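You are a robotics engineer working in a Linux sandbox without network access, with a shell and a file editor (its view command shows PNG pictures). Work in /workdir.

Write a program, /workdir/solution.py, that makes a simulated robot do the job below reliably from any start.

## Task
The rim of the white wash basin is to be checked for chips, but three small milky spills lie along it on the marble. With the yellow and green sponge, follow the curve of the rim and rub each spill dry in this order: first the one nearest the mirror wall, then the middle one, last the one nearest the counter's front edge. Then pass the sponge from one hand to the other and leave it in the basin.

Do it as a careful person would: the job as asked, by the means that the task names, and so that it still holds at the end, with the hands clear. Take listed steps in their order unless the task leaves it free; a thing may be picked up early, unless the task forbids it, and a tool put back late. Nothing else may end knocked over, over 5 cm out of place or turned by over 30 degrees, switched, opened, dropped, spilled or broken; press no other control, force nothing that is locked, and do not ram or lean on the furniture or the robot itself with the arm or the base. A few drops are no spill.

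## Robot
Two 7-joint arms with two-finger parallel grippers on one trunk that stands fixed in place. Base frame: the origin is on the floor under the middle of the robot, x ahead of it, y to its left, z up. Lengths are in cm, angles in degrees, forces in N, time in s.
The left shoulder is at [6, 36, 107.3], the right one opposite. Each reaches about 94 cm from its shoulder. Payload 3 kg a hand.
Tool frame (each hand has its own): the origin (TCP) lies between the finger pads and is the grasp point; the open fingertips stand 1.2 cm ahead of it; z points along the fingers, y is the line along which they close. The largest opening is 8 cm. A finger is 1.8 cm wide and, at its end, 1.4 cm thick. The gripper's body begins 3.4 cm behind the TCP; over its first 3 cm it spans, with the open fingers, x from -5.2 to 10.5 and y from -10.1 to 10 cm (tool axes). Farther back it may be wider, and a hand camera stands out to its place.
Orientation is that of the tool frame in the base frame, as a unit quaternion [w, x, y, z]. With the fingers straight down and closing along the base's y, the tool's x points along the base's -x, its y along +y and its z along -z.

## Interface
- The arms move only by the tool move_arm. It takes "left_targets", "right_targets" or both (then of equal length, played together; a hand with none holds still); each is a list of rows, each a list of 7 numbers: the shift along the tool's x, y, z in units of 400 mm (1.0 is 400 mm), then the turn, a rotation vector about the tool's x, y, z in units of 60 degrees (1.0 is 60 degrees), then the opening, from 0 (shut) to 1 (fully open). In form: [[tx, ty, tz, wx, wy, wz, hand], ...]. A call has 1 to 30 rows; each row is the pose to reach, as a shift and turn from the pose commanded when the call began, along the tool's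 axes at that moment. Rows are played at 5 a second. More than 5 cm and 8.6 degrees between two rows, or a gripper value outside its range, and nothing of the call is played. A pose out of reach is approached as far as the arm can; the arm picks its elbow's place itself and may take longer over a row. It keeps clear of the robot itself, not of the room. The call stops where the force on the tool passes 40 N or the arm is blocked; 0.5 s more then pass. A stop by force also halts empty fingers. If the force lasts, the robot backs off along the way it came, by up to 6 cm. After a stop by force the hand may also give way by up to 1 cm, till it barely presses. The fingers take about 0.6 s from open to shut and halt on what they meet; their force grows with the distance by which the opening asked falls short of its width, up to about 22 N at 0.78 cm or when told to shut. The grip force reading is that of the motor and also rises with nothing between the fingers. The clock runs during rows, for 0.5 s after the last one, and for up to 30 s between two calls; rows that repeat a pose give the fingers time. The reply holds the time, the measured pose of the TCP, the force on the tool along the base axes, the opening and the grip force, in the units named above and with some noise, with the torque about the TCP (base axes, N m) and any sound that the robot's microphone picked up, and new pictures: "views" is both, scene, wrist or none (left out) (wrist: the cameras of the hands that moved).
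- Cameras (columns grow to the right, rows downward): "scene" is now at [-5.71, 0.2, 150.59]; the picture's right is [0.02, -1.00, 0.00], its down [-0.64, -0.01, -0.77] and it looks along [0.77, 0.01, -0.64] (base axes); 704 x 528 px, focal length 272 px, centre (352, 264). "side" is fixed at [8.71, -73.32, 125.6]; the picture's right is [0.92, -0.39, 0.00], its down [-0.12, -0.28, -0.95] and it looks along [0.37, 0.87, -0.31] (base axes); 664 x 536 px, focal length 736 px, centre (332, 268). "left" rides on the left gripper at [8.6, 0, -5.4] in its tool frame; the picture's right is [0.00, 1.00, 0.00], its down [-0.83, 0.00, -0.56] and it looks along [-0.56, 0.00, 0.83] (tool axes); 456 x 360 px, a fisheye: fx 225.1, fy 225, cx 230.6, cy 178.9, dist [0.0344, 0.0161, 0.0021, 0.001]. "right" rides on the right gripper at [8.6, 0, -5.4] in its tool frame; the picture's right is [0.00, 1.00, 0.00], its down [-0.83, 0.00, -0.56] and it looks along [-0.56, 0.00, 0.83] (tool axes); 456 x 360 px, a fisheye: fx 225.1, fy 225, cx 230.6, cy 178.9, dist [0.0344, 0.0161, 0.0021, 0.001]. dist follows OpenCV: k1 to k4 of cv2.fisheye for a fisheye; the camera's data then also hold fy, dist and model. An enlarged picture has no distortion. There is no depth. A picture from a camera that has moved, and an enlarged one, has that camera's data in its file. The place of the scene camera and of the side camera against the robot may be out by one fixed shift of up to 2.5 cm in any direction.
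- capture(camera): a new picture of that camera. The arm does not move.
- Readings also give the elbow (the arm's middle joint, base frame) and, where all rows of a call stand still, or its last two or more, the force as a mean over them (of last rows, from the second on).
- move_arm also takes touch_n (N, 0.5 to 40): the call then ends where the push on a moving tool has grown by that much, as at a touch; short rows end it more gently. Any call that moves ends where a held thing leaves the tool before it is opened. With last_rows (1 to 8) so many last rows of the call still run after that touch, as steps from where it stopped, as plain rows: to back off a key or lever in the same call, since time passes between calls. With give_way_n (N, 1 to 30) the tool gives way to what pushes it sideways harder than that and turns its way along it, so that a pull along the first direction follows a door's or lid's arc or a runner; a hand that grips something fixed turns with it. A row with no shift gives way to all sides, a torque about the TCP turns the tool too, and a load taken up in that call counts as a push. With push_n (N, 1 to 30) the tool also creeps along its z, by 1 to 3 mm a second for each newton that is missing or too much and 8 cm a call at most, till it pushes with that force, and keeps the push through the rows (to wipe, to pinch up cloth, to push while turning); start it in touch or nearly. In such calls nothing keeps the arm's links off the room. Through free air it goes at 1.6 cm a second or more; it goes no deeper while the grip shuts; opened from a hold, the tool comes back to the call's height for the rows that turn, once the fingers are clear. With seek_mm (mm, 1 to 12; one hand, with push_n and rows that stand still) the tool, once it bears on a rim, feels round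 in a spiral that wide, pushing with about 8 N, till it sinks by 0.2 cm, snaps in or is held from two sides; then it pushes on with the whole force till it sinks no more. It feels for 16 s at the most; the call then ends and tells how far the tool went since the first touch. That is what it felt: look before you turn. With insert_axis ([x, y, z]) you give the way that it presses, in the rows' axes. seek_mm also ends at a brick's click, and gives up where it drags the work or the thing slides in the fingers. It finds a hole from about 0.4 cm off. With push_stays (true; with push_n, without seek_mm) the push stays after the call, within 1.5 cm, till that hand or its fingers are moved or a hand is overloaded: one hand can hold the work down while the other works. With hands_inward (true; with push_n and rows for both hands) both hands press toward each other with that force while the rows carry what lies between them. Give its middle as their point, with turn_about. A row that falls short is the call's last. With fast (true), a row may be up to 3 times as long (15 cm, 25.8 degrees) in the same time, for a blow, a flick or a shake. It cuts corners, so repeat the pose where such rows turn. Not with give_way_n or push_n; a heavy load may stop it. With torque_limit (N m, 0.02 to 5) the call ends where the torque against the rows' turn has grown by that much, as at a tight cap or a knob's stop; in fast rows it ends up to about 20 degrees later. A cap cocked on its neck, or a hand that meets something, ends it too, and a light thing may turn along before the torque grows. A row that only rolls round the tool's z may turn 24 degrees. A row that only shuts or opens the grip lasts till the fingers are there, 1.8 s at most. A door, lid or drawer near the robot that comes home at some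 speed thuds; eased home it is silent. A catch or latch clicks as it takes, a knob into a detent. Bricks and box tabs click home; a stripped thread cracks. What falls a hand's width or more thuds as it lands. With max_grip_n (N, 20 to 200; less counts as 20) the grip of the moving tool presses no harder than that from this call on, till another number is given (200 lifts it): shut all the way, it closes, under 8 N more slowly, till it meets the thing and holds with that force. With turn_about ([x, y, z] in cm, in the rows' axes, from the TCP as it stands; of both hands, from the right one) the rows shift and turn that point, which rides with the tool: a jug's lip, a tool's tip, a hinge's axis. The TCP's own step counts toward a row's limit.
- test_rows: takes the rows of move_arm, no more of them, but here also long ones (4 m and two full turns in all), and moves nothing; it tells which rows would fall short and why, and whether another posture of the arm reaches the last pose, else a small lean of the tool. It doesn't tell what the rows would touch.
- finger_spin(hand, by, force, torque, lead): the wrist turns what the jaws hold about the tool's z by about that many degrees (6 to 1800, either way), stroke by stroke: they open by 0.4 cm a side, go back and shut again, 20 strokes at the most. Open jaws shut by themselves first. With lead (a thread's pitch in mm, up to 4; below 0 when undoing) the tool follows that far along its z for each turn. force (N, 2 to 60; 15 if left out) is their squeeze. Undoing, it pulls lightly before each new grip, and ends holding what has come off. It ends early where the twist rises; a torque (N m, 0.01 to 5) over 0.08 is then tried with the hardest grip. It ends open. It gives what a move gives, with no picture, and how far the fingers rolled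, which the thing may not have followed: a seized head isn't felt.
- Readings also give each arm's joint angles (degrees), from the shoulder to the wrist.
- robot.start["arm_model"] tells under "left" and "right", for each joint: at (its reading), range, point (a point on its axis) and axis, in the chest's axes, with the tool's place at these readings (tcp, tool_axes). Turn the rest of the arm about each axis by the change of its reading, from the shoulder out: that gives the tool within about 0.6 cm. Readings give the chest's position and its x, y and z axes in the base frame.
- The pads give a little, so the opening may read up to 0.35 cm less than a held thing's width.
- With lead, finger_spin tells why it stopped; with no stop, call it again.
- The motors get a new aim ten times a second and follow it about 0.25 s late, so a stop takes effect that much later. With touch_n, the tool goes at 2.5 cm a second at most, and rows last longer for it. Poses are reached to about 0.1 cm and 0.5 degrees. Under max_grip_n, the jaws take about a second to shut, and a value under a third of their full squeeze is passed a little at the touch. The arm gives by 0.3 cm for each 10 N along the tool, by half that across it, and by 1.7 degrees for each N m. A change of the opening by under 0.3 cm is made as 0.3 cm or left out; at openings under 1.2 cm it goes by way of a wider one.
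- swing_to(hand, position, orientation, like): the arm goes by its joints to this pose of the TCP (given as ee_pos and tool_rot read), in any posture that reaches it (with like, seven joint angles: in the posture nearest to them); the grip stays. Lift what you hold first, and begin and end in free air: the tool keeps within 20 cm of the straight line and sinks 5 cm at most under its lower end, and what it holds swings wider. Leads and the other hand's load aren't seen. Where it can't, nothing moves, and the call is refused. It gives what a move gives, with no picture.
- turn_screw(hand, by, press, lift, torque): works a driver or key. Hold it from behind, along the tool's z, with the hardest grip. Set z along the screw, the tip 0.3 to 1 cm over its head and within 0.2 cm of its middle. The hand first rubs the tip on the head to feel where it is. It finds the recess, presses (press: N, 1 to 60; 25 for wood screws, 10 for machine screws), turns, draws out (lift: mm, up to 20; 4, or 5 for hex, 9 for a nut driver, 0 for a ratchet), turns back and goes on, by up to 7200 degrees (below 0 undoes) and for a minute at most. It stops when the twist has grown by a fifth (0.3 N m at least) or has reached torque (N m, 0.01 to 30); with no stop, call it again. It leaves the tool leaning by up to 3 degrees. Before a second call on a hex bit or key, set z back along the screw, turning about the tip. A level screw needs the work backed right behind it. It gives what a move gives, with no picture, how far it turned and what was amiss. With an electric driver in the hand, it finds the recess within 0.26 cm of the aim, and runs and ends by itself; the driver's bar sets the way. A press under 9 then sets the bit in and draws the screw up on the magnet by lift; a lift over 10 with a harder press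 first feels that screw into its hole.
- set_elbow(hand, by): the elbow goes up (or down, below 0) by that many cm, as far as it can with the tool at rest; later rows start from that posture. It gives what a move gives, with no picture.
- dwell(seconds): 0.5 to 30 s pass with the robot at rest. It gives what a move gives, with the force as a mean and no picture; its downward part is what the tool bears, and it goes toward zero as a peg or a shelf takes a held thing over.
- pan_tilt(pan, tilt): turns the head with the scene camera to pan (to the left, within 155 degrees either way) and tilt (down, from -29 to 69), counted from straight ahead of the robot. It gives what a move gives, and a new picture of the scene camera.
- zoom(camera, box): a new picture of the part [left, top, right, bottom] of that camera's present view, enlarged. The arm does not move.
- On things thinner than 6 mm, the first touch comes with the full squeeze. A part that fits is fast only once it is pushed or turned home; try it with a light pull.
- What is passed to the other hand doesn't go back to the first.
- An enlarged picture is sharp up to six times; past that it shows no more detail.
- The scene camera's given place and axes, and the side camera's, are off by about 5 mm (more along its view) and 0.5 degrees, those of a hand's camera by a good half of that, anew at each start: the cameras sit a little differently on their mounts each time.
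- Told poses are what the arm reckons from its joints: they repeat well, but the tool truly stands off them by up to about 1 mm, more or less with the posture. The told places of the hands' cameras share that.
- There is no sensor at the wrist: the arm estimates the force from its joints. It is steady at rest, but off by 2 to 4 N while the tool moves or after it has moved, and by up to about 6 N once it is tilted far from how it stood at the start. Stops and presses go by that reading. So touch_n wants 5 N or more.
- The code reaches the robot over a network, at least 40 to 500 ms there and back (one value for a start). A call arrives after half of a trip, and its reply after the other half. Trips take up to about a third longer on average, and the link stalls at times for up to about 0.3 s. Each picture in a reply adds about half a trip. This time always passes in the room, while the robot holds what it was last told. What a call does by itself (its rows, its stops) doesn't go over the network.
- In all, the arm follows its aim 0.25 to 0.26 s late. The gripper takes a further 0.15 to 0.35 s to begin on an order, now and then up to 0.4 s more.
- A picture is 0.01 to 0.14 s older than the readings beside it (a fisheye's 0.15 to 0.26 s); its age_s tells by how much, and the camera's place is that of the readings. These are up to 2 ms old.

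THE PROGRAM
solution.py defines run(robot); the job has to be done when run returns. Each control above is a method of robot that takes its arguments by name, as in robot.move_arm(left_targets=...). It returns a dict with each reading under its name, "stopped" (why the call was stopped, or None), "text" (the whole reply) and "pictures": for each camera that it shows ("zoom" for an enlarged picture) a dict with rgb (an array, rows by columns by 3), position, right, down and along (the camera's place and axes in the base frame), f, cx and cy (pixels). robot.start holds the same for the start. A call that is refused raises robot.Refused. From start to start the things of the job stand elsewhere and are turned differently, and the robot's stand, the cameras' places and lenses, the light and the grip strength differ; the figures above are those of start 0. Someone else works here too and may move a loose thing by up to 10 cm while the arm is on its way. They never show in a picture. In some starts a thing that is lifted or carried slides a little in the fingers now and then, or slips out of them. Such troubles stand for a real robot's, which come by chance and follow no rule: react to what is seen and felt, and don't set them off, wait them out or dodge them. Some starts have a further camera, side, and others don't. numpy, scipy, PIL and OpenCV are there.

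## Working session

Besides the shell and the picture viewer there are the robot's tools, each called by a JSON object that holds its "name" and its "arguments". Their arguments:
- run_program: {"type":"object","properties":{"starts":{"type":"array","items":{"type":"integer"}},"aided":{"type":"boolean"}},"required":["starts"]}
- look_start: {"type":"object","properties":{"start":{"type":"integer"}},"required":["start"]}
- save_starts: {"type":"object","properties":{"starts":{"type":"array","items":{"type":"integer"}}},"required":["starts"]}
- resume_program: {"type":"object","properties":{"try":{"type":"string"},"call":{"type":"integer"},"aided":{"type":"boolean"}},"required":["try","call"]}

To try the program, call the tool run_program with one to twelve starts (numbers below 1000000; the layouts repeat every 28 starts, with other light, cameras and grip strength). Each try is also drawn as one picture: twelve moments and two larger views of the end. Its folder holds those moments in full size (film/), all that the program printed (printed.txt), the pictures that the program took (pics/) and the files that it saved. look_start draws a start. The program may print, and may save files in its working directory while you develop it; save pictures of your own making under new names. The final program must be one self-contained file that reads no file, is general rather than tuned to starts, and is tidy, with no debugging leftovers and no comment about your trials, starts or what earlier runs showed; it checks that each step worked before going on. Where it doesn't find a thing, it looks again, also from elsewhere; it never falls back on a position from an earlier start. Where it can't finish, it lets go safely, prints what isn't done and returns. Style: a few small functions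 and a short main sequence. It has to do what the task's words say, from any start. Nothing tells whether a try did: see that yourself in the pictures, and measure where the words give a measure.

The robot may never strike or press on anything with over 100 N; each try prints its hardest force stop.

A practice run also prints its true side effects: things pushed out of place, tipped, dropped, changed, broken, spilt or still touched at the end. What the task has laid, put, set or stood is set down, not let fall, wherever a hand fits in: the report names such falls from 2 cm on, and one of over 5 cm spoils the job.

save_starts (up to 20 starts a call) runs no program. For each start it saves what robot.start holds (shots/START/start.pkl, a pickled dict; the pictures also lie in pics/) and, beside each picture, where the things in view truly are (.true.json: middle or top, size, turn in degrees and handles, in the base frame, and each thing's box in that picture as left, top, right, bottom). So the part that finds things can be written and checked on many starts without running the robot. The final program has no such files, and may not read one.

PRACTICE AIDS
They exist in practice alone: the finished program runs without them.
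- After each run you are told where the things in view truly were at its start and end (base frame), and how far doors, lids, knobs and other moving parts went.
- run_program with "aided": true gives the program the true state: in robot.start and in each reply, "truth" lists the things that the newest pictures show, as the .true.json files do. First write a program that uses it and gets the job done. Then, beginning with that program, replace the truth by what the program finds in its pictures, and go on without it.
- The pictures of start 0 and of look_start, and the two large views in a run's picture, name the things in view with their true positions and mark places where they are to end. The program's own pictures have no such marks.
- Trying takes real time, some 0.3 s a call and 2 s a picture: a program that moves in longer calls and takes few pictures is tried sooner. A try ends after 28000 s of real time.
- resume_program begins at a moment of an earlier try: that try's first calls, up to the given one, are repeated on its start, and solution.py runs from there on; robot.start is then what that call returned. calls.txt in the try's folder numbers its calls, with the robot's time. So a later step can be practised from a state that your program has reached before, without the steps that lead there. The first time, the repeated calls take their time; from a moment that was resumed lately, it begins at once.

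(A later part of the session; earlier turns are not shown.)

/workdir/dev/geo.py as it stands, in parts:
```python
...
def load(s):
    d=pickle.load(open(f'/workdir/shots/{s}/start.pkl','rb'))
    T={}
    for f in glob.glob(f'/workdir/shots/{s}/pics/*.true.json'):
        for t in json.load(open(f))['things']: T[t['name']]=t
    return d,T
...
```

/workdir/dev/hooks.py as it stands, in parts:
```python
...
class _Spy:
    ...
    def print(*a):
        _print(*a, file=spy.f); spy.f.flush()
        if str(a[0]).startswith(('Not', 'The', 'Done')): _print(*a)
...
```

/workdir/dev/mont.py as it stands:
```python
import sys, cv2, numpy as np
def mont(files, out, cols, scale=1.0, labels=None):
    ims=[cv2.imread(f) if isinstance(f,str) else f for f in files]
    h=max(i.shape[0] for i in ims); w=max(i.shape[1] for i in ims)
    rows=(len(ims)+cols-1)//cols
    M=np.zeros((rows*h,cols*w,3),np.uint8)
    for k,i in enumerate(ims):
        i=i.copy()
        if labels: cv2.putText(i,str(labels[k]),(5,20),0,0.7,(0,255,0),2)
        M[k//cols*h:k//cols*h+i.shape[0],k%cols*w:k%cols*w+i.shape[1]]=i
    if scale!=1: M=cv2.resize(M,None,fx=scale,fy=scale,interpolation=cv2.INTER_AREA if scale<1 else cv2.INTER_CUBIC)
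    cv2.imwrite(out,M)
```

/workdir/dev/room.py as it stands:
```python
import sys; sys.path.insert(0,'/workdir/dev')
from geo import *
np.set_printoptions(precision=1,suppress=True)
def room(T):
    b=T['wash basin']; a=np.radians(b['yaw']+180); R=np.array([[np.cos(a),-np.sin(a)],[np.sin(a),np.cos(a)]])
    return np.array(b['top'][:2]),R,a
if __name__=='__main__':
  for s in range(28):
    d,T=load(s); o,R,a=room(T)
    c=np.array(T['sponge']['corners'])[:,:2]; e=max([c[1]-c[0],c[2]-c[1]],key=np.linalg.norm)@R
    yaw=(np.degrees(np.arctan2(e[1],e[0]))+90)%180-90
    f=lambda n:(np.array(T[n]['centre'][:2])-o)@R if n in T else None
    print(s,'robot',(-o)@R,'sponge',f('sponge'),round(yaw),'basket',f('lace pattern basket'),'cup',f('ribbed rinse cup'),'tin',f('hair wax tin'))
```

```bash
cd /workdir; ls runs/009_start0; cut -c1-290 runs/009_start0/spy.txt; tail -12 runs/009_start5/spy.txt | cut -c1-330
```

```text
calls.txt
film
film.png
pics
printed.txt
solution.py
spy.txt
1 t=None survey/look {'camera': 'right'} TRUE [45.7 25.6 91.1] yaw -41 top 92.7
2 t=1.5 survey/move  R n=4 p=[ 43.24 -15.18 118.99] yaw=-0 F=[1.8, 0.9, -0.4] o=8.0 g=0.1 J=[ 20 -25   8 126   3  78  26] el=[  0. -37. 139.] TRUE [45.7 25.6 91.1] yaw -41 top 92.7
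3 t=None survey/look {'camera': 'right'} TRUE [45.7 25.6 91.1] yaw -41 top 92.7
4 t=None survey/look {'camera': 'left'} TRUE [45.7 25.6 91.1] yaw -41 top 92.7
5 t=3.1 survey/move  L n=4 p=[ 45.61  25.5  123.31] yaw=-0 F=[-1.5, -0.5, -1.8] o=8.0 g=0.1 J=[  7 -27   6 122   3  85  12] el=[ -1.  36. 139.] TRUE [45.7 25.6 91.1] yaw -41 top 92.7
6 t=None survey/look {'camera': 'left'} TRUE [45.7 25.6 91.1] yaw -41 top 92.7
7 t=5.3 survey/move  R n=8 p=[ 39.9  -38.02 118.95] yaw=-0 F=[-0.8, 1.6, -0.2] o=8.0 g=0.0 J=[ 10 -41 -10 138  -6  82   3] el=[ -8. -40. 136.] TRUE [45.7 25.6 91.1] yaw -41 top 92.7
8 t=None survey/look {'camera': 'scene'} TRUE [-4.3 25.6  1.9] yaw -41 top 3.5
scene frame [ 53.02 -22.09  89.2 ] -1.8782043457031037 [17.47 22.61]
9 t=9.2 survey/move  L n=10 p=[-7.04 18.01 32.98] yaw=0 F=[-1.8, -0.5, 0.5] o=8.0 g=0.1 J=[18  2 27 94 -1 84 43] el=[-42.  51.  50.] TRUE [-8.88 47.42  1.9 ] yaw -39 top 3.5
10 t=None survey/look {'camera': 'left'} TRUE [-8.88 47.42  1.9 ] yaw -39 top 3.5
11 t=11.3 survey/move  L n=7 p=[-7.01 36.09 30.03] yaw=-0 F=[-1.4, 1.8, 0.7] o=8.0 g=0.0 J=[ 10 -18  15 119   5  78  22] el=[-51.  55.  51.] TRUE [-8.88 47.42  1.9 ] yaw -39 top 3.5
12 t=None survey/look {'camera': 'left'} TRUE [-8.88 47.42  1.9 ] yaw -39 top 3.5
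hand frame [ 51.36 -22.24  89.2 ] -1.7290949821471917 [18.03 22.81]
spills [(array([ 8.4, 28. ], dtype=float32), 24.000000000000004), (array([-6. , 28.6], dtype=float32), 22.760000000000005), (array([-17.1,  20.4], dtype=float32), 27.680000000000007)]
13 t=13.0 fetch/grip  L n=4 p=[-5.23 36.23 30.04] yaw=-0 F=[-2.2, -0.7, 0.1] o=8.0 g=0.1 J=[ 10 -18  15 119   4  78  22] el=[-50.  55.  51.] TRUE [-7.1  47.65  1.9 ] yaw -40 top 3.5
14 t=13.8 fetch/rise/move  L n=1 p=[-5.23 36.23 30.04] yaw=-0 F=[-2.3, -0.7, 0.1] o=8.0 g=0.0 J=[ 10 -18  15 119   4  78  22] el=[-50.  55.  51.] TRUE [-7.1  47.65  1.9 ] yaw -40 top 3.5
15 t=14.5 fetch/move  L n=1 p=[-7.03 35.96 29.99] yaw=-0 F=[-2.4, 0.7, -1.3] o=8.0 g=0.0 J=[ 11 -21  15 122   6  78  22] el=[-51.  55.  50.] TRUE [-7.1  47.65  1.9 ] yaw -40 top 3.5
16 t=None fetch/look {'camera': 'left'} TRUE [-7.1  47.65  1.9 ] yaw -40 top 3.5
sponge? [-7.03 47.47] [9.5  6.18] 139 57.48000000000001
17 t=17.9 fetch/move  L n=13 p=[-7.16 47.56 11.11] yaw=-41 F=[-2.3, 0.2, 1.1] o=8.0 g=0.1 J=[ 13 -18   2 149   0  49 -28] el=[-49.  57.  51.] TRUE [-7.1  47.65  1.9 ] yaw -40 top 3.5
18 t=None fetch/look {'camera': 'left'} TRUE [-7.1  47.65  1.9 ] yaw -40 top 3.5
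sponge? [-6.97 47.04] [9.78 6.72] 141 64.08000000000001
19 t=19.0 fetch/move  L n=2 p=[-6.91 47.06  5.98] yaw=-39 F=[-1.2, -0.4, 0.2] o=8.0 g=0.0 J=[ 13 -12   2 152   0  40 -26] el=[-46.  56.  51.] TRUE [-7.1  47.65  1.9 ] yaw -40 top 3.5
20 t=21.1 fetch/move {'touch_n': 8} L n=8 p=[-6.9  47.03  2.34] yaw=-39 F=[-1.6, -0.2, 0.0] o=8.0 g=0.1 J=[ 13  -7   2 153   0  34 -26] el=[-43.  56.  50.] TRUE [-7.1  47.65  1.9 ] yaw -40 top 3.5
21 t=23.3 fetch/grip  L n=4 p=[-6.9  47.03  2.39] yaw=-39 F=[-0.9, -1.7, 1.7] o=3.55 g=9.1 J=[ 13  -7   2 153   1  34 -26] el=[-43.  56.  51.] TRUE [-7.29 47.34  2.  ] yaw -39 top 3.6
22 t=24.1 fetch/rise/move  L n=1 p=[-6.93 47.05  4.96] yaw=-39 F=[-0.9, -0.7, 0.0] o=3.55 g=8.3 J=[ 13 -11   2 152   1  38 -26] el=[-45.  56.  51.] TRUE [-7.29 47.34  4.4 ] yaw -39 top 6.1
23 t=25.4 fetch/move  L n=4 p=[-3.02 35.9   5.01] yaw=-39 F=[-0.9, -0.7, 0.4] o=3.55 g=8.5 J=[ 18   1   9 139   0  40 -13] el=[-39.  53.  50.] TRUE [-3.35 36.25  4.5 ] yaw -39 top 6.1
24 t=27.2 wipe/move  L n=6 p=[ 8.51 28.03  3.98] yaw=-20 F=[-1.9, -1.4, 0.5] o=3.55 g=8.6 J=[ 22  23   8 109  -4  48  10] el=[-29.  49.  44.] TRUE [ 7.99 28.19  3.4 ] yaw -20 top 5.1
25 t=29.0 wipe/feel_down/move {'touch_n': 5} L n=6 p=[ 8.52 28.    2.28] yaw=-20 F=[-1.1, -1.0, 2.0] o=3.55 g=8.8 J=[ 22  24   8 110  -4  47  10] el=[-28.  49.  43.] STOP stopped in row 6 (left hand): the force on the tool changed by as much as was asked; the commanded pose now lies on the
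26 t=35.6 wipe/rub/move {'push_n': 6} L n=30 p=[ 7.41 28.34  1.92] yaw=-20 F=[1.0, -1.9, 5.4] o=3.57 g=9.0 J=[ 22  23   8 113  -4  44  10] el=[-29.  49.  44.] TRUE [ 6.99 28.46  1.9 ] yaw -22 top 3.7
27 t=36.8 wipe/rub/move {'push_n': 6} L n=3 p=[ 8.29 28.05  1.92] yaw=-20 F=[-5.1, 0.6, 6.0] o=3.57 g=8.8 J=[ 22  24   8 110  -4  46  10] el=[-28.  49.  43.] TRUE [ 7.79 28.29  1.9 ] yaw -20 top 3.7
28 t=37.7 wipe/residue/rise/move  L n=2 p=[ 8.28 27.98  5.7 ] yaw=-20 F=[-1.8, -1.7, -1.6] o=3.55 g=8.8 J=[ 21  21   8 109  -4  50  10] el=[-30.  49.  45.] TRUE [ 7.79 28.19  5.3 ] yaw -21 top 7.0
29 t=38.9 wipe/residue/move  L n=3 p=[11.71 26.82 11.06] yaw=-20 F=[-1.5, -0.5, -0.7] o=3.55 g=9.3 J=[21 23  8 97 -4 60 10] el=[-29.  49.  44.] TRUE [11.23 26.99 10.6 ] yaw -20 top 12.2
30 t=None wipe/residue/look {'camera': 'left'} TRUE [11.23 26.99 10.6 ] yaw -20 top 12.2
residue 0.0
31 t=40.4 wipe/move  L n=4 p=[ 8.47 28.06  3.98] yaw=-20 F=[-1.4, 0.3, -1.0] o=3.55 g=9.0 J=[ 21  22   8 110  -4  48  10] el=[-29.  49.  44.] TRUE [ 7.99 28.29  3.4 ] yaw -21 top 5.1
32 t=42.3 wipe/feel_down/move {'touch_n': 5} L n=6 p=[ 8.51 28.02  2.21] yaw=-20 F=[-2.2, -0.2, 1.1] o=3.55 g=8.8 J=[ 22  24   8 110  -5  46  10] el=[-28.  49.  44.] STOP stopped in row 6 (left hand): the force on the tool changed by as much as was asked; the commanded pose now lies on the
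33 t=45.1 wipe/move {'push_n': 4} L n=11 p=[-5.97 28.6   2.03] yaw=17 F=[-0.4, -1.4, 2.1] o=3.55 g=9.3 J=[ 29   6   7 137  -1  37  52] el=[-37.  51.  49.] TRUE [-6.42 28.46  1.9 ] yaw 17 top 3.6
34 t=51.6 wipe/rub/move {'push_n': 6} L n=30 p=[-8.12 27.71  1.84] yaw=17 F=[1.3, 2.1, 5.4] o=3.57 g=9.3 J=[ 30   5   9 140  -1  36  55] el=[-38.  51.  49.] TRUE [-8.5 27.6  1.9] yaw 18 top 3.8
35 t=52.6 wipe/rub/move {'push_n': 6} L n=2 p=[-6.22 28.47  1.81] yaw=17 F=[-5.2, -1.4, 5.4] o=3.57 g=9.2 J=[ 28   6   8 138  -1  36  52] el=[-37.  51.  49.] TRUE [-6.81 28.25  1.9 ] yaw 16 top 3.7
36 t=53.5 wipe/residue/rise/move  L n=2 p=[-6.12 28.6   5.8 ] yaw=17 F=[-0.8, -1.7, 0.1] o=3.55 g=8.8 J=[ 28   2   8 136   0  42  52] el=[-39.  52.  50.] TRUE [-6.62 28.45  5.4 ] yaw 17 top 7.1
37 t=54.7 wipe/residue/move  L n=3 p=[-2.62 29.49 10.98] yaw=17 F=[-3.3, -0.9, -0.8] o=3.55 g=8.6 J=[ 26   0   7 129   0  51  48] el=[-40.  52.  50.] TRUE [-3.05 29.36 10.5 ] yaw 17 top 12.2
38 t=None wipe/residue/look {'camera': 'left'} TRUE [-3.05 29.36 10.5 ] yaw 17 top 12.1
residue 0.0
39 t=56.2 wipe/move  L n=4 p=[-5.99 28.53  4.  ] yaw=17 F=[-1.2, 0.0, 0.5] o=3.55 g=8.8 J=[ 28   4   9 137  -1  40  52] el=[-38.  51.  49.] TRUE [-6.52 28.36  3.5 ] yaw 17 top 5.1
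40 t=58.1 wipe/feel_down/move {'touch_n': 5} L n=6 p=[-5.96 28.47  2.21] yaw=17 F=[-2.1, -1.8, -0.2] o=3.55 g=8.8 J=[ 28   6   8 137  -2  37  52] el=[-37.  51.  49.] STOP stopped in row 6 (left hand): the force on the tool changed by as much as was asked; the commanded pose now lies on the
41 t=60.6 wipe/move {'push_n': 4} L n=10 p=[-17.06  20.55   1.98] yaw=40 F=[0.3, 1.8, 2.8] o=3.55 g=8.6 J=[ 37   2  15 143  -1  35  91] el=[-41.  50.  49.] TRUE [-17.38  20.32   1.9 ] yaw 41 top 3.7
42 t=67.2 wipe/rub/move {'push_n': 6} L n=30 p=[-16.13  21.22   1.8 ] yaw=40 F=[1.1, 1.8, 3.9] o=3.57 g=8.8 J=[ 35   3  15 142  -1  35  90] el=[-40.  50.  49.] TRUE [-16.4   20.95   1.9 ] yaw 42 top 3.7
43 t=68.7 wipe/rub/move {'push_n': 6} L n=5 p=[-17.24  20.13   1.84] yaw=40 F=[-4.3, -2.0, 4.5] o=3.57 g=8.8 J=[ 36   3  16 142  -1  35  92] el=[-41.  50.  49.] TRUE [-17.66  19.72   1.9 ] yaw 39 top 3.7
44 t=69.7 wipe/residue/rise/move  L n=2 p=[-17.15  20.29   5.78] yaw=40 F=[-1.9, -0.3, 0.8] o=3.55 g=9.0 J=[ 36  -2  16 141   1  41  90] el=[-43.  51.  50.] TRUE [-17.47  19.92   5.5 ] yaw 41 top 7.1
45 t=70.9 wipe/residue/move  L n=3 p=[-14.34  22.61  10.93] yaw=40 F=[-0.6, -1.1, -0.2] o=3.55 g=9.1 J=[ 34  -8  14 138   2  49  84] el=[-45.  53.  50.] TRUE [-14.74  22.3   10.5 ] yaw 40 top 12.1
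46 t=None wipe/residue/look {'camera': 'left'} TRUE [-14.74  22.3   10.5 ] yaw 40 top 12.1
residue 0.0
47 t=76.2 pass_over/move  L n=23 p=[-11.98  24.96  16.04] yaw=-180 F=[-2.8, 1.3, -3.5] o=3.55 g=8.0 J=[ 34  -9 -11 154 108  76  32] el=[-44.  57.  51.] TRUE [-11.91  24.59  16.5 ] yaw 2 top 21.4
48 t=None pass_over/look {'camera': 'left'} TRUE [-11.91  24.59  16.6 ] yaw 3 top 21.4
49 t=79.7 pass_over/move  R n=14 p=[-19.4    3.84  26.84] yaw=82 F=[0.1, -0.5, 0.0] o=8.0 g=0.0 J=[ 40 -45  -4 145  -3  80 -42] el=[-57. -26.  46.] TRUE [-11.91  24.59  16.6 ] yaw 3 top 21.4
50 t=84.3 pass_over/move  R n=20 p=[-11.66  16.84  18.83] yaw=-70 F=[-1.0, 1.7, -0.4] o=8.0 g=0.0 J=[ 106  -84  -79  160   44    4 -122] el=[-28. -42.  23.] TRUE [-11.91  24.59  16.5 ] yaw 3 top 21.4
51 t=None pass_over/look {'camera': 'right'} TRUE [-11.91  24.59  16.5 ] yaw 3 top 21.4
52 t=None pass_over/look {'camera': 'scene'} TRUE [-11.91  24.59  16.5 ] yaw 3 top 21.4
53 t=86.5 pass_over/move  R n=7 p=[-12.01  23.75  18.79] yaw=-88 F=[-2.5, 0.4, -2.4] o=8.0 g=0.0 J=[ 124  -92  -80  154   42  -10 -124] el=[-20. -36.  18.] TRUE [-11.91  24.59  16.5 ] yaw 3 top 21.4
54 t=88.8 pass_over/grip  R n=4 p=[-12.03  23.77  18.81] yaw=-88 F=[-1.3, 0.5, 0.3] o=3.46 g=6.5 J=[ 124  -92  -80  154   42  -11 -124] el=[-20. -36.  18.] TRUE [-12.01  24.79  16.4 ] yaw 2 top 21.5
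55 t=90.6 pass_over/grip  L n=4 p=[-11.98  25.03  15.99] yaw=-180 F=[-1.1, 0.7, -1.4] o=8.0 g=0.1 J=[ 34  -9 -11 154 108  76  32] el=[-44.  57.  51.] TRUE [-12.12  24.98  16.3 ] yaw 3 top 21.2
56 t=92.0 pass_over/move  L n=4 p=[-12.19  30.96  16.04] yaw=-180 F=[-0.3, 2.3, -3.2] o=8.0 g=0.1 J=[ 28 -12 -16 158  99  80  33] el=[-45.  58.  51.] TRUE [-12.12  24.98  16.3 ] yaw 3 top 21.2
57 t=None pass_over/look {'camera': 'left'} TRUE [-12.12  24.98  16.3 ] yaw 3 top 21.2
58 t=97.6 pass_over/move  L n=25 p=[-12.06  51.95  30.09] yaw=12 F=[-0.7, -1.6, -1.1] o=8.0 g=0.1 J=[ 18 -38  -6 136  -4  82  24] el=[-59.  61.  48.] TRUE [-12.12  24.98  16.3 ] yaw 3 top 21.1
59 t=104.2 put_down/move  R n=30 p=[-11.94  22.12   6.45] yaw=172 F=[0.1, 1.4, 0.3] o=3.51 g=7.2 J=[  76    1  -29  136    1   43 -124] el=[-39.  -8.  50.] TRUE [-9.52 21.76  5.2 ] yaw -6 top 7.0
60 t=104.9 put_down/move  R n=1 p=[-12.04  21.94   5.99] yaw=177 F=[0.7, 0.0, -0.2] o=3.51 g=7.7 J=[  75    1  -29  137    0   42 -129] el=[-39.  -8.  49.] TRUE [-9.62 21.76  4.7 ] yaw -1 top 6.6
61 t=None put_down/look {'camera': 'right'} TRUE [-9.62 21.76  4.7 ] yaw -1 top 6.6
62 t=107.8 put_down/move  R n=11 p=[-5.38  5.99 -8.07] yaw=177 F=[-1.2, 0.0, -0.6] o=3.51 g=7.4 J=[  62   18  -31  146   28   21 -169] el=[-34.  -2.  46.] TRUE [-2.94  5.85 -9.3 ] yaw -1 top -7.5
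63 t=110.6 put_down/feel_down/move {'touch_n': 5} R n=24 p=[ -5.29   6.08 -12.65] yaw=177 F=[-0.1, 0.4, 2.3] o=3.53 g=8.4 J=[  56   26  -23  142   38   16 -177] el=[-31.   1.  43.] STOP stopped in row 11 (right hand): the force on the tool changed by as much as was asked; the commanded pos
floor -12.650000000000006
64 t=112.5 put_down/grip  R n=4 p=[ -5.35   6.06 -12.66] yaw=177 F=[0.7, -0.4, 1.3] o=7.43 g=0.0 J=[  56   26  -23  142   38   16 -177] el=[-31.   1.  43.] TRUE [ -2.84   6.06 -13.3 ] yaw -4 top -11.2
65 t=113.5 put_down/rise/move  R n=2 p=[-5.42  6.04 -8.7 ] yaw=177 F=[-2.0, -0.3, -0.9] o=7.43 g=0.1 J=[  62   19  -30  145   29   20 -170] el=[-34.  -2.  46.] TRUE [ -2.84   6.06 -13.3 ] yaw -4 top -11.2
66 t=115.2 put_down/move  R n=6 p=[-7.94  7.07  4.1 ] yaw=177 F=[0.5, 1.3, -0.3] o=7.43 g=0.1 J=[  73   -9  -45  149  -10   38 -138] el=[-39. -16.  50.] TRUE [ -2.84   6.06 -13.3 ] yaw -4 top -11.2
67 t=None put_down/look {'camera': 'right'} TRUE [ -2.84   6.06 -13.3 ] yaw -4 top -11.2
68 t=117.7 put_down/move  R n=9 p=[-18.03   9.96  24.95] yaw=177 F=[0.6, 0.2, -0.7] o=7.43 g=0.1 J=[  71  -38  -24  141  -15   76 -120] el=[-46. -29.  48.] TRUE [ -2.84   6.06 -13.3 ] yaw -4 top -11.2
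69 t=None put_down/look {'camera': 'right'} TRUE [ -2.84   6.06 -13.3 ] yaw -4 top -11.2
70 t=None put_down/look {'camera': 'scene'} TRUE [ -2.84   6.06 -13.3 ] yaw -4 top -11.2
19 t=27.6 fetch/move  L n=2 p=[-4.7  44.85  6.07] yaw=12 F=[-0.6, -0.7, 0.7] o=8.01 g=0.1 J=[-18 -42 -26 174 -24  48  34] el=[-45.  58.  47.] TRUE [-4.94 45.31  2.25] yaw 12 top 3.9
20 t=30.1 fetch/move {'touch_n': 8} L n=8 p=[-4.75 44.86  2.44] yaw=11 F=[-1.0, -1.8, 1.0] o=8.01 g=0.1 J=[  0 -43 -52 174 -47  47  48] el=[-41.  65.  45.] TRUE [-4.94 45.31  2.25] yaw 12 top 3.9
21 t=32.6 fetch/grip  L n=4 p=[-4.76 44.88  2.41] yaw=11 F=[-0.8, -1.7, 0.9] o=3.49 g=9.2 J=[  0 -43 -52 174 -47  47  48] el=[-41.  65.  45.] TRUE [-4.86 44.82  2.35] yaw 11 top 4.1
22 t=33.6 fetch/rise/move  L n=1 p=[-4.73 44.86  5.03] yaw=11 F=[-0.2, -0.2, -1.0] o=3.49 g=9.0 J=[ -2 -49 -48 173 -44  54  47] el=[-43.  66.  43.] TRUE [-4.79 44.75  4.95] yaw 11 top 6.7
23 t=35.3 fetch/move  L n=4 p=[-3.03 35.89  4.94] yaw=11 F=[-0.3, -1.2, 0.1] o=3.49 g=9.1 J=[ 15 -36 -45 167 -35  46  58] el=[-35.  63.  47.] TRUE [-3.15 35.79  4.85] yaw 10 top 6.6
24 t=37.6 wipe/move  L n=7 p=[ 8.4  27.62  4.09] yaw=-20 F=[0.3, -1.6, 0.8] o=3.49 g=8.5 J=[ 50  -6 -69 145 -10  37  13] el=[-25.  48.  50.] TRUE [ 8.23 27.57  4.05] yaw -21 top 5.7
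25 t=39.8 wipe/feel_down/move {'touch_n': 5} L n=6 p=[ 8.49 27.58  2.21] yaw=-20 F=[-0.4, -1.8, 2.7] o=3.49 g=9.1 J=[ 53   1 -71 146   1  34   5] el=[-25.  44.  50.] STOP stopped in row 6 (left hand): the force on the tool changed by as much as was asked; the commanded pose now lies on the row's line, as far along as the tool go
26 t=45.7 wipe/rub/move {'push_n': 6} L n=30 p=[ 6.48 26.99  1.91] yaw=-20 F=[1.1, -2.0, 2.5] o=3.49 g=9.1 J=[ 62  -7 -79 148 -12  34  16] el=[-24.  48.  50.] STOP stopped in row 25 (left hand): the force on the tool passed its limit at 40 N (the readings are from after the stop); the commanded pose is now the measured one >> st
Not done: the left arm was stopped: stopped in row 25 (left hand): the force on the tool passed its limit at 40 N (the readings are from after the stop); the commanded pose is now the measured one
27 t=None look {'camera': 'scene'} TRUE [ 6.26 26.97  2.25] yaw -20 top 4.1
28 t=None look {'camera': 'left'} TRUE [ 6.26 26.97  2.25] yaw -20 top 4.1
29 t=None look {'camera': 'right'} TRUE [ 6.26 26.97  2.25] yaw -20 top 4.1
```

View /workdir/runs/009_start0/film.png

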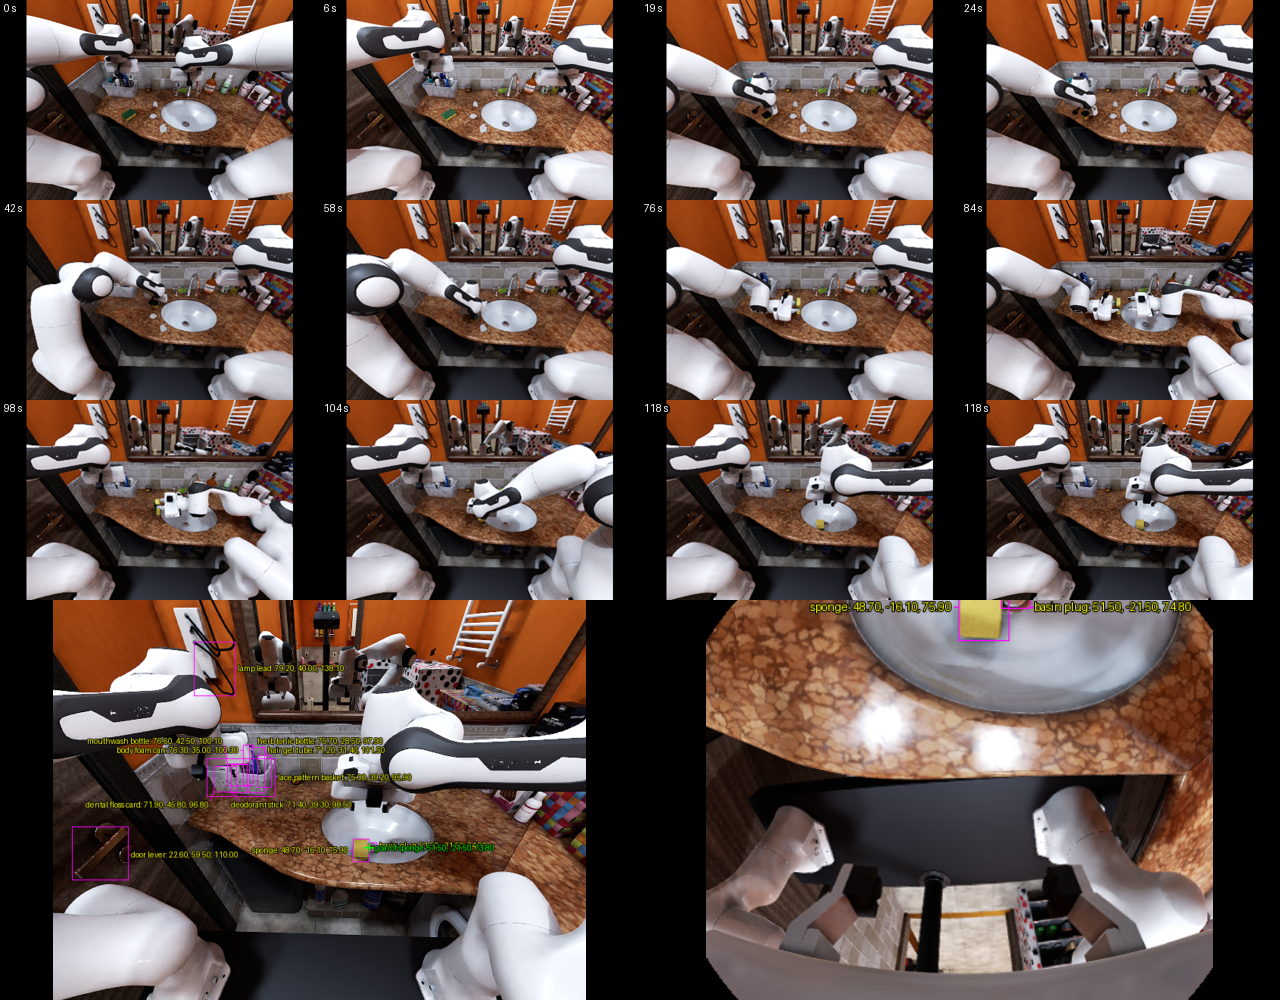

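```bash
cd /workdir; cut -c1-700 runs/009_start5/spy.txt | sed -n '1,24p;30,31p' | cut -c1-650 | sed 's/TRUE.*//' ; grep STOP runs/009_start0/spy.txt | head -1; tail -5 runs/009_start5/calls.txt | cut -c1-600
```

```text
1 t=None survey/look {'camera': 'right'} 
2 t=2.4 survey/move  R n=4 p=[ 38.36   3.18 121.96] yaw=-0 F=[0.5, -0.2, -1.1] o=8.01 g=0.0 J=[ 40 -10   9 108   2  82  49] el=[  7. -33. 140.] 
3 t=None survey/look {'camera': 'right'} 
4 t=None survey/look {'camera': 'left'} 
5 t=5.2 survey/move  L n=4 p=[ 25.99  41.68 117.  ] yaw=0 F=[-1.0, -1.2, -0.6] o=8.01 g=0.2 J=[ -9 -67  -4 154  -4  93 -10] el=[-20.  33. 127.] 
6 t=None survey/look {'camera': 'left'} 
7 t=9.5 survey/move  R n=14 p=[ 40.02 -38.   121.97] yaw=0 F=[-0.2, 1.1, -0.7] o=8.01 g=0.1 J=[ 26 -42 -20 133 -13  88  11] el=[ -7. -45. 136.] 
8 t=None survey/look {'camera': 'scene'} 
scene frame [65.22 26.08 88.85] 42.62419128417969 [17.92 22.86]
9 t=13.8 survey/move  L n=8 p=[-7.06 17.93 33.02] yaw=-0 F=[-0.7, -2.2, 0.1] o=8.01 g=0.0 J=[-18 -26  16 123   7  83  38] el=[-44.  48.  50.] 
10 t=None survey/look {'camera': 'left'} 
11 t=16.6 survey/move  L n=7 p=[-6.91 36.11 30.  ] yaw=-0 F=[-0.1, -1.9, -0.5] o=8.01 g=0.1 J=[-22 -44   0 141   0  83  20] el=[-52.  53.  47.] 
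12 t=None survey/look {'camera': 'left'} 
hand frame [62.55 24.37 88.85] 44.05284237861634 [17.92 22.5 ]
spills [(array([ 8.4, 27.5], dtype=float32), 23.680000000000003), (array([-5.7, 28.2], dtype=float32), 22.600000000000005), (array([-16.3,  20.2], dtype=float32), 24.000000000000004)]
13 t=19.1 fetch/grip  L n=4 p=[-2.91 35.61 30.01] yaw=-1 F=[-0.6, -1.9, -0.2] o=8.01 g=0.1 J=[-22 -44   0 140   0  83  20] el=[-47.  54.  47.] 
14 t=20.2 fetch/rise/move  L n=1 p=[-2.91 35.61 30.01] yaw=-1 F=[-0.7, -1.9, -0.1] o=8.01 g=0.1 J=[-22 -44   0 140   0  83  20] el=[-47.  54.  47.] 
15 t=21.5 fetch/move  L n=2 p=[-6.98 35.98 29.99] yaw=-0 F=[-0.4, -0.7, 1.0] o=8.01 g=0.0 J=[-23 -51   2 144   2  87  22] el=[-51.  54.  45.] 
16 t=None fetch/look {'camera': 'left'} 
sponge? [-4.85 44.77] [9.06 6.24] 11 55.52000000000001
17 t=25.3 fetch/move  L n=10 p=[-4.96 44.89 10.99] yaw=11 F=[0.6, -1.0, 0.4] o=8.01 g=0.1 J=[-32 -48  -7 171  -7  57  22] el=[-50.  52.  46.] 
18 t=None fetch/look {'camera': 'left'} 
sponge? [-4.75 44.87] [9.14 6.39] 11 54.92000000000001
19 t=27.6 fetch/move  L n=2 p=[-4.7  44.85  6.07] yaw=12 F=[-0.6, -0.7, 0.7] o=8.01 g=0.1 J=[-18 -42 -26 174 -24  48  34] el=[-45.  58.  47.] 
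25 t=39.8 wipe/feel_down/move {'touch_n': 5} L n=6 p=[ 8.49 27.58  2.21] yaw=-20 F=[-0.4, -1.8, 2.7] o=3.49 g=9.1 J=[ 53   1 -71 146   1  34   5] el=[-25.  44.  50.] STOP stopped in row 6 (left hand): the force on the tool changed by as much as was asked; the commanded pose now lies on the row's line, as far along as the tool got >> stopped in row 6 (left hand): the force on the tool changed by as much as was asked; the commanded pose now lies on the row's line, as far along as the tool got 
26 t=45.7 wipe/rub/move {'push_n': 6} L n=30 p=[ 6.48 26.99  1.91] yaw=-20 F=[1.1, -2.0, 2.5] o=3.49 g=9.1 J=[ 62  -7 -79 148 -12  34  16] el=[-24.  48.  50.] STOP stopped in row 25 (left hand): the force on the tool passed its limit at 40 N (the readings are from after the stop); the commanded pose is now the measured one >> stops so far: 1, the hardest at 40 N | stopped in row 25 (left hand): the force on the tool passed its limit at 40 N (the readings are from after the stop); the commanded pose is now the measured one 
25 t=29.0 wipe/feel_down/move {'touch_n': 5} L n=6 p=[ 8.52 28.    2.28] yaw=-20 F=[-1.1, -1.0, 2.0] o=3.55 g=8.8 J=[ 22  24   8 110  -4  47  10] el=[-28.  49.  43.] STOP stopped in row 6 (left hand): the force on the tool changed by as much as was asked; the commanded pose now lies on the row's line, as far along as the tool got >> stopped in row 6 (left hand): the force on the tool changed by as much as was asked; the commanded pose now lies on the row's line, as far along as the tool got TRUE [ 8.09 28.2   1.9 ] yaw -20 top 3.6
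25 39.8 s move_arm
26 45.7 s move_arm
27 46.0 s capture
28 46.6 s capture
29 47.2 s capture
```

View /workdir/runs/009_start5/film.png

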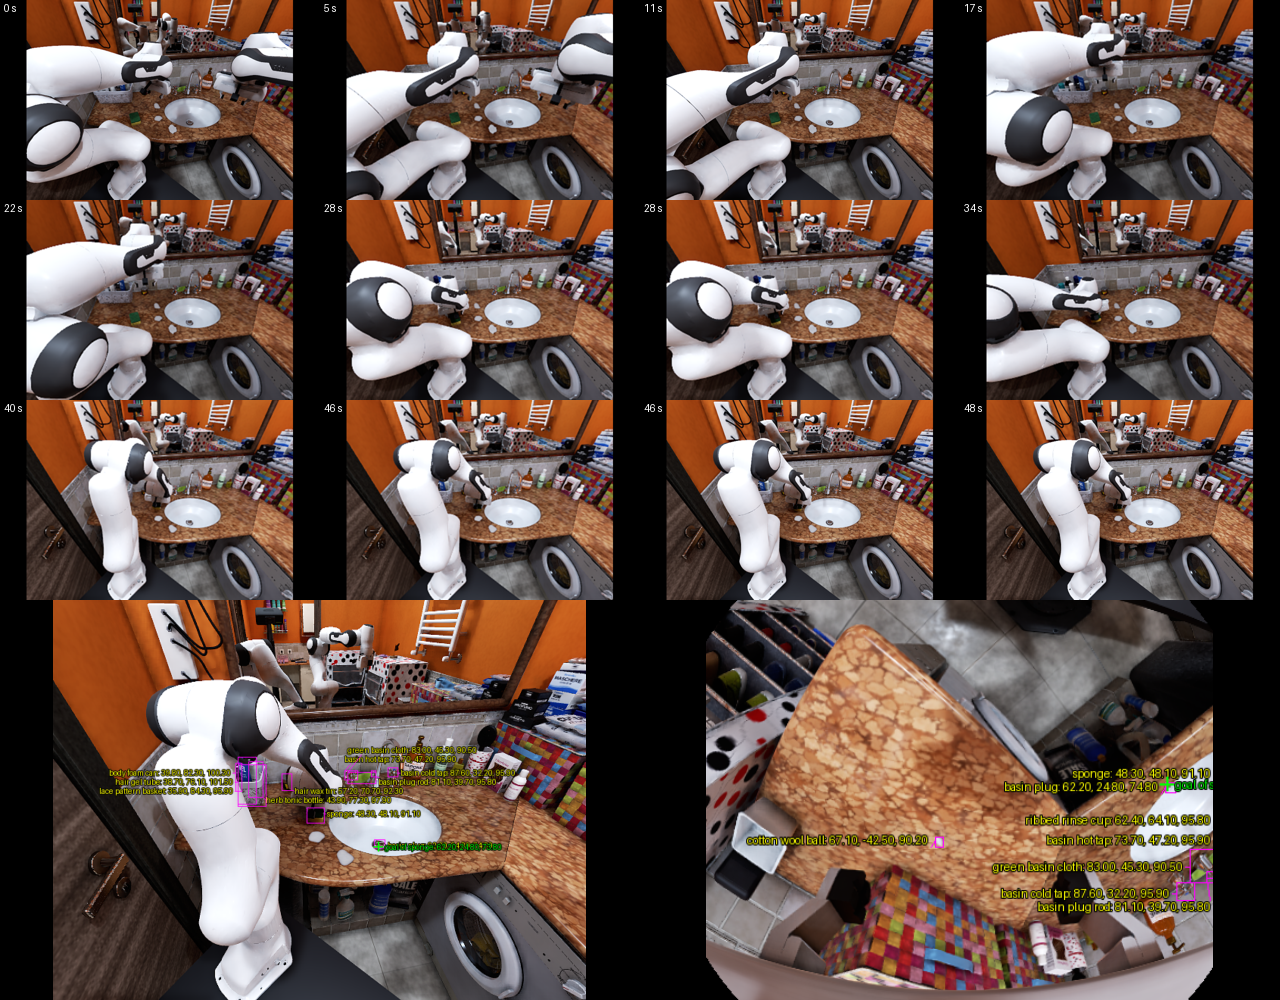

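```bash
cd /workdir; cat > dev/fk.py <<'E'
import sys,re; sys.path.insert(0,'/workdir/dev')
import numpy as np, geo
from room import room
from scipy.spatial.transform import Rotation as Rot
np.set_printoptions(precision=1,suppress=True,linewidth=200)
M=geo.load(0)[0]['arm_model']
def fk(h,J):
    m=M[h]; R=np.eye(3); t=np.zeros(3); pts=[]; axs=[]
    for at,p,a,j in zip(m['at'],m['point'],m['axis'],J):
        p=np.array(p); a=np.array(a); pts.append(R@p+t); axs.append(R@a)
        r=Rot.from_rotvec(a/np.linalg.norm(a)*np.radians(j-at)).as_matrix()
        t=t+R@(p-r@p); R=R@r
    pts.append(R@np.array(m['tcp'])+t)
    return np.array(pts)+[0,0,107.3],np.array(axs),R@np.array(m['tool_axes']).T
def toroom(s,P):
    o,R,a=room(geo.load(s%28)[1]); P=np.atleast_2d(P); return np.c_[(P[:,:2]-o)@R,P[:,2]-89.5]
a=np.linspace(0,np.pi,20)
SP=np.vstack([np.c_[9.7-9.3*np.cos(a),np.full(20,-2.7),17.9+9.3*np.sin(a)],[[0.4,-2.7,16.8]],np.c_[np.full(8,19),np.full(8,-2.7),np.linspace(0,18,8)]])
def clear(s,h,J):
    P,A,R=fk(h,J); z=R[:,2]; tcp=P[7]
    j7=tcp-z*21
    seg=lambda p,q,r:[(p+(q-p)*u,r) for u in np.linspace(0,1,8)]
    parts={'fore':seg(P[3],P[4],6.2),'wrist':seg(P[4]-A[5]*5,P[4]+A[5]*5,5.5)+seg(P[4],j7,5),'j7':seg(tcp-z*11,tcp-z*24,5),'hand':seg(tcp-z*6.5-R[:,1]*7.5,tcp-z*6.5+R[:,1]*7.5,3.2)+seg(tcp-z*7,tcp-z*7+R[:,0]*9,2.8)}
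    out={}
    for k,v in parts.items():
        C=toroom(s,np.array([c for c,_ in v])); r=np.array([r for _,r in v])
        out[k]=round(float((np.linalg.norm(C[:,None]-SP,axis=-1).min(1)-r-1.3).min()),1)
    return toroom(s,P[[3,4,7]]),out
if __name__=='__main__':
    d=sys.argv[1]; s=int(re.search(r'start(\d+)',d).group(1))
    for l in open(d+'/spy.txt'):
        m=re.search(r' R n=.*? J=\[(.*?)\]',l)
        if m:
            J=[float(x) for x in m.group(1).split()]; P,c=clear(s,'right',J)
            print(l.split()[0],l.split()[2],J,'elbow',P[0],'wrist',P[1],'tcp',P[2],c)
E
python3 dev/fk.py runs/009_start0; ls runs/009_start0/film; python3 - <<'E'
import sys,glob; sys.path.insert(0,'/workdir/dev')
from mont import mont
fs=sorted(glob.glob('runs/009_start0/pics/*.png'))
print(fs)
fs=[f for f in fs if int(f.split('/')[-1][:3]) in (10,12,18,30,38,46,48,51,52,57,61,67)]
mont(fs,'dev/m1.png',4,0.7,[f.split('/')[-1][:-4] for f in fs])
E
```

```text
2 survey/move [20.0, -25.0, 8.0, 126.0, 3.0, 78.0, 26.0] elbow [-51.5 -15.5  49.9] wrist [-16.6   2.6  50.5] tcp [-8.4  6.5 29.9] {'fore': 25.5, 'wrist': 23.7, 'j7': 15.8, 'hand': 12.2}
7 survey/move [10.0, -41.0, -10.0, 138.0, -6.0, 82.0, 3.0] elbow [-59.6 -18.4  47. ] wrist [-20.5 -17.2  50.2] tcp [-11.5 -16.4  29.6] {'fore': 30.3, 'wrist': 26.6, 'j7': 19.6, 'hand': 15.3}
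49 pass_over/move [40.0, -45.0, -4.0, 145.0, -3.0, 80.0, -42.0] elbow [-57.8 -25.6  46. ] wrist [-26.5  -1.9  47.4] tcp [-19.5   3.4  26.7] {'fore': 29.9, 'wrist': 26.7, 'j7': 20.4, 'hand': 13.5}
50 pass_over/move [106.0, -84.0, -79.0, 160.0, 44.0, 4.0, -122.0] elbow [-29.1 -42.3  22.7] wrist [-18.6  -4.5  23.2] tcp [-11.1  16.2  18.6] {'fore': 12.1, 'wrist': 5.5, 'j7': 5.3, 'hand': 8.5}
53 pass_over/move [124.0, -92.0, -80.0, 154.0, 42.0, -10.0, -124.0] elbow [-21.1 -36.2  18.1] wrist [-18.5   2.7  23.4] tcp [-11.2  23.4  18.6] {'fore': 12.1, 'wrist': 6.4, 'j7': 5.5, 'hand': 15.5}
54 pass_over/grip [124.0, -92.0, -80.0, 154.0, 42.0, -11.0, -124.0] elbow [-21.1 -36.2  18.1] wrist [-18.5   2.7  23.4] tcp [-10.9  23.2  18.4] {'fore': 12.1, 'wrist': 6.3, 'j7': 5.5, 'hand': 15.2}
59 put_down/move [76.0, 1.0, -29.0, 136.0, 1.0, 43.0, -124.0] elbow [-39.7  -7.9  49.3] wrist [-17.6  15.5  26.9] tcp [-11.5  22.    6.2] {'fore': 19.2, 'wrist': 15.0, 'j7': 21.1, 'hand': 17.6}
60 put_down/move [75.0, 1.0, -29.0, 137.0, 0.0, 42.0, -129.0] elbow [-39.6  -8.   49.3] wrist [-17.3  14.8  26.3] tcp [-11.1  21.    5.6] {'fore': 18.3, 'wrist': 14.2, 'j7': 20.1, 'hand': 16.3}
62 put_down/move [62.0, 18.0, -31.0, 146.0, 28.0, 21.0, -169.0] elbow [-34.   -1.9  45.7] wrist [-14.2   4.2  12.3] tcp [-5.7  5.2 -8.5] {'fore': 9.3, 'wrist': 4.3, 'j7': 3.5, 'hand': 13.1}
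63 put_down/feel_down/move [56.0, 26.0, -23.0, 142.0, 38.0, 16.0, -177.0] elbow [-31.3   0.8  42.9] wrist [-13.7   5.8   8.1] tcp [ -4.6   5.7 -12.5] {'fore': 11.1, 'wrist': 6.5, 'j7': 4.8, 'hand': 13.3}
64 put_down/grip [56.0, 26.0, -23.0, 142.0, 38.0, 16.0, -177.0] elbow [-31.3   0.8  42.9] wrist [-13.7   5.8   8.1] tcp [ -4.6   5.7 -12.5] {'fore': 11.1, 'wrist': 6.5, 'j7': 4.8, 'hand': 13.3}
65 put_down/rise/move [62.0, 19.0, -30.0, 145.0, 29.0, 20.0, -170.0] elbow [-33.9  -1.4  45.3] wrist [-14.2   5.   12. ] tcp [-5.2  6.1 -8.6] {'fore': 9.7, 'wrist': 5.0, 'j7': 4.2, 'hand': 13.3}
66 put_down/move [73.0, -9.0, -45.0, 149.0, -10.0, 38.0, -138.0] elbow [-39.7 -15.4  49.9] wrist [-14.7   1.2  24.6] tcp [-7.7  6.5  3.8] {'fore': 9.0, 'wrist': 6.4, 'j7': 5.9, 'hand': 6.2}
68 put_down/move [71.0, -38.0, -24.0, 141.0, -15.0, 76.0, -120.0] elbow [-46.7 -28.4  47.3] wrist [-22.9   2.7  45.1] tcp [-18.1   9.7  24.3] {'fore': 26.1, 'wrist': 23.4, 'j7': 20.3, 'hand': 14.0}
00_0s.png
01_6s.png
02_19s.png
03_24s.png
04_42s.png
05_58s.png
06_76s.png
07_84s.png
08_98s.png
09_104s.png
10_118s.png
11_118s.png
['runs/009_start0/pics/000_left.png', 'runs/009_start0/pics/000_right.png', 'runs/009_start0/pics/000_scene.png', 'runs/009_start0/pics/000_side.png', 'runs/009_start0/pics/001_right.png', 'runs/009_start0/pics/003_right.png', 'runs/009_start0/pics/004_left.png', 'runs/009_start0/pics/006_left.png', 'runs/009_start0/pics/009_scene.png', 'runs/009_start0/pics/011_left.png', 'runs/009_start0/pics/013_left.png', 'runs/009_start0/pics/018_left.png', 'runs/009_start0/pics/020_left.png', 'runs/009_start0/pics/035_left.png', 'runs/009_start0/pics/045_left.png', 'runs/009_start0/pics/055_left.png', 'runs/009_start0/pics/058_left.png', 'runs/009_start0/pics/062_right.png', 'runs/009_start0/pics/063_scene.png',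 'runs/009_start0/pics/069_left.png', 'runs/009_start0/pics/075_right.png', 'runs/009_start0/pics/082_right.png', 'runs/009_start0/pics/085_right.png', 'runs/009_start0/pics/086_scene.png']
```

View /workdir/dev/m1.png

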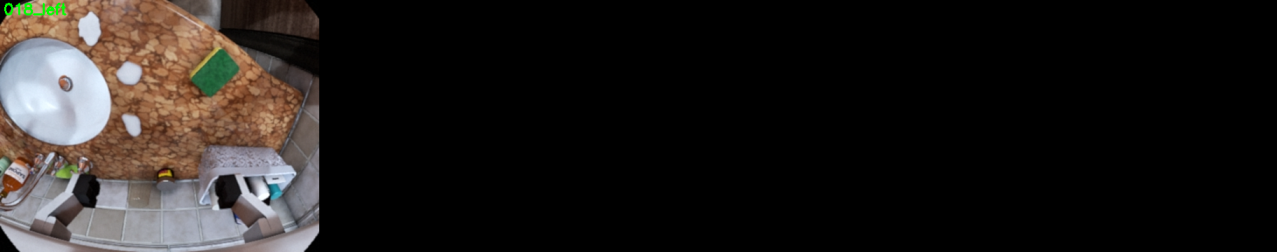

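```bash
cd /workdir; python3 - <<'E'
import sys,glob,cv2; sys.path.insert(0,'/workdir/dev')
from mont import mont
fs=sorted(glob.glob('runs/009_start0/pics/*.png'))
fs=[f for f in fs if int(f.split('/')[-1][:3]) in (11,20,35,45,55,58,62,63,69,75,82,85)]
ims=[cv2.imread(f) for f in fs]; ims=[i if i.shape[0]<400 else i[80:440,150:606] for i in ims]
mont(ims,'dev/m1.png',4,1,[f.split('/')[-1][:-4] for f in fs])
E
```

```text
(no output)
```

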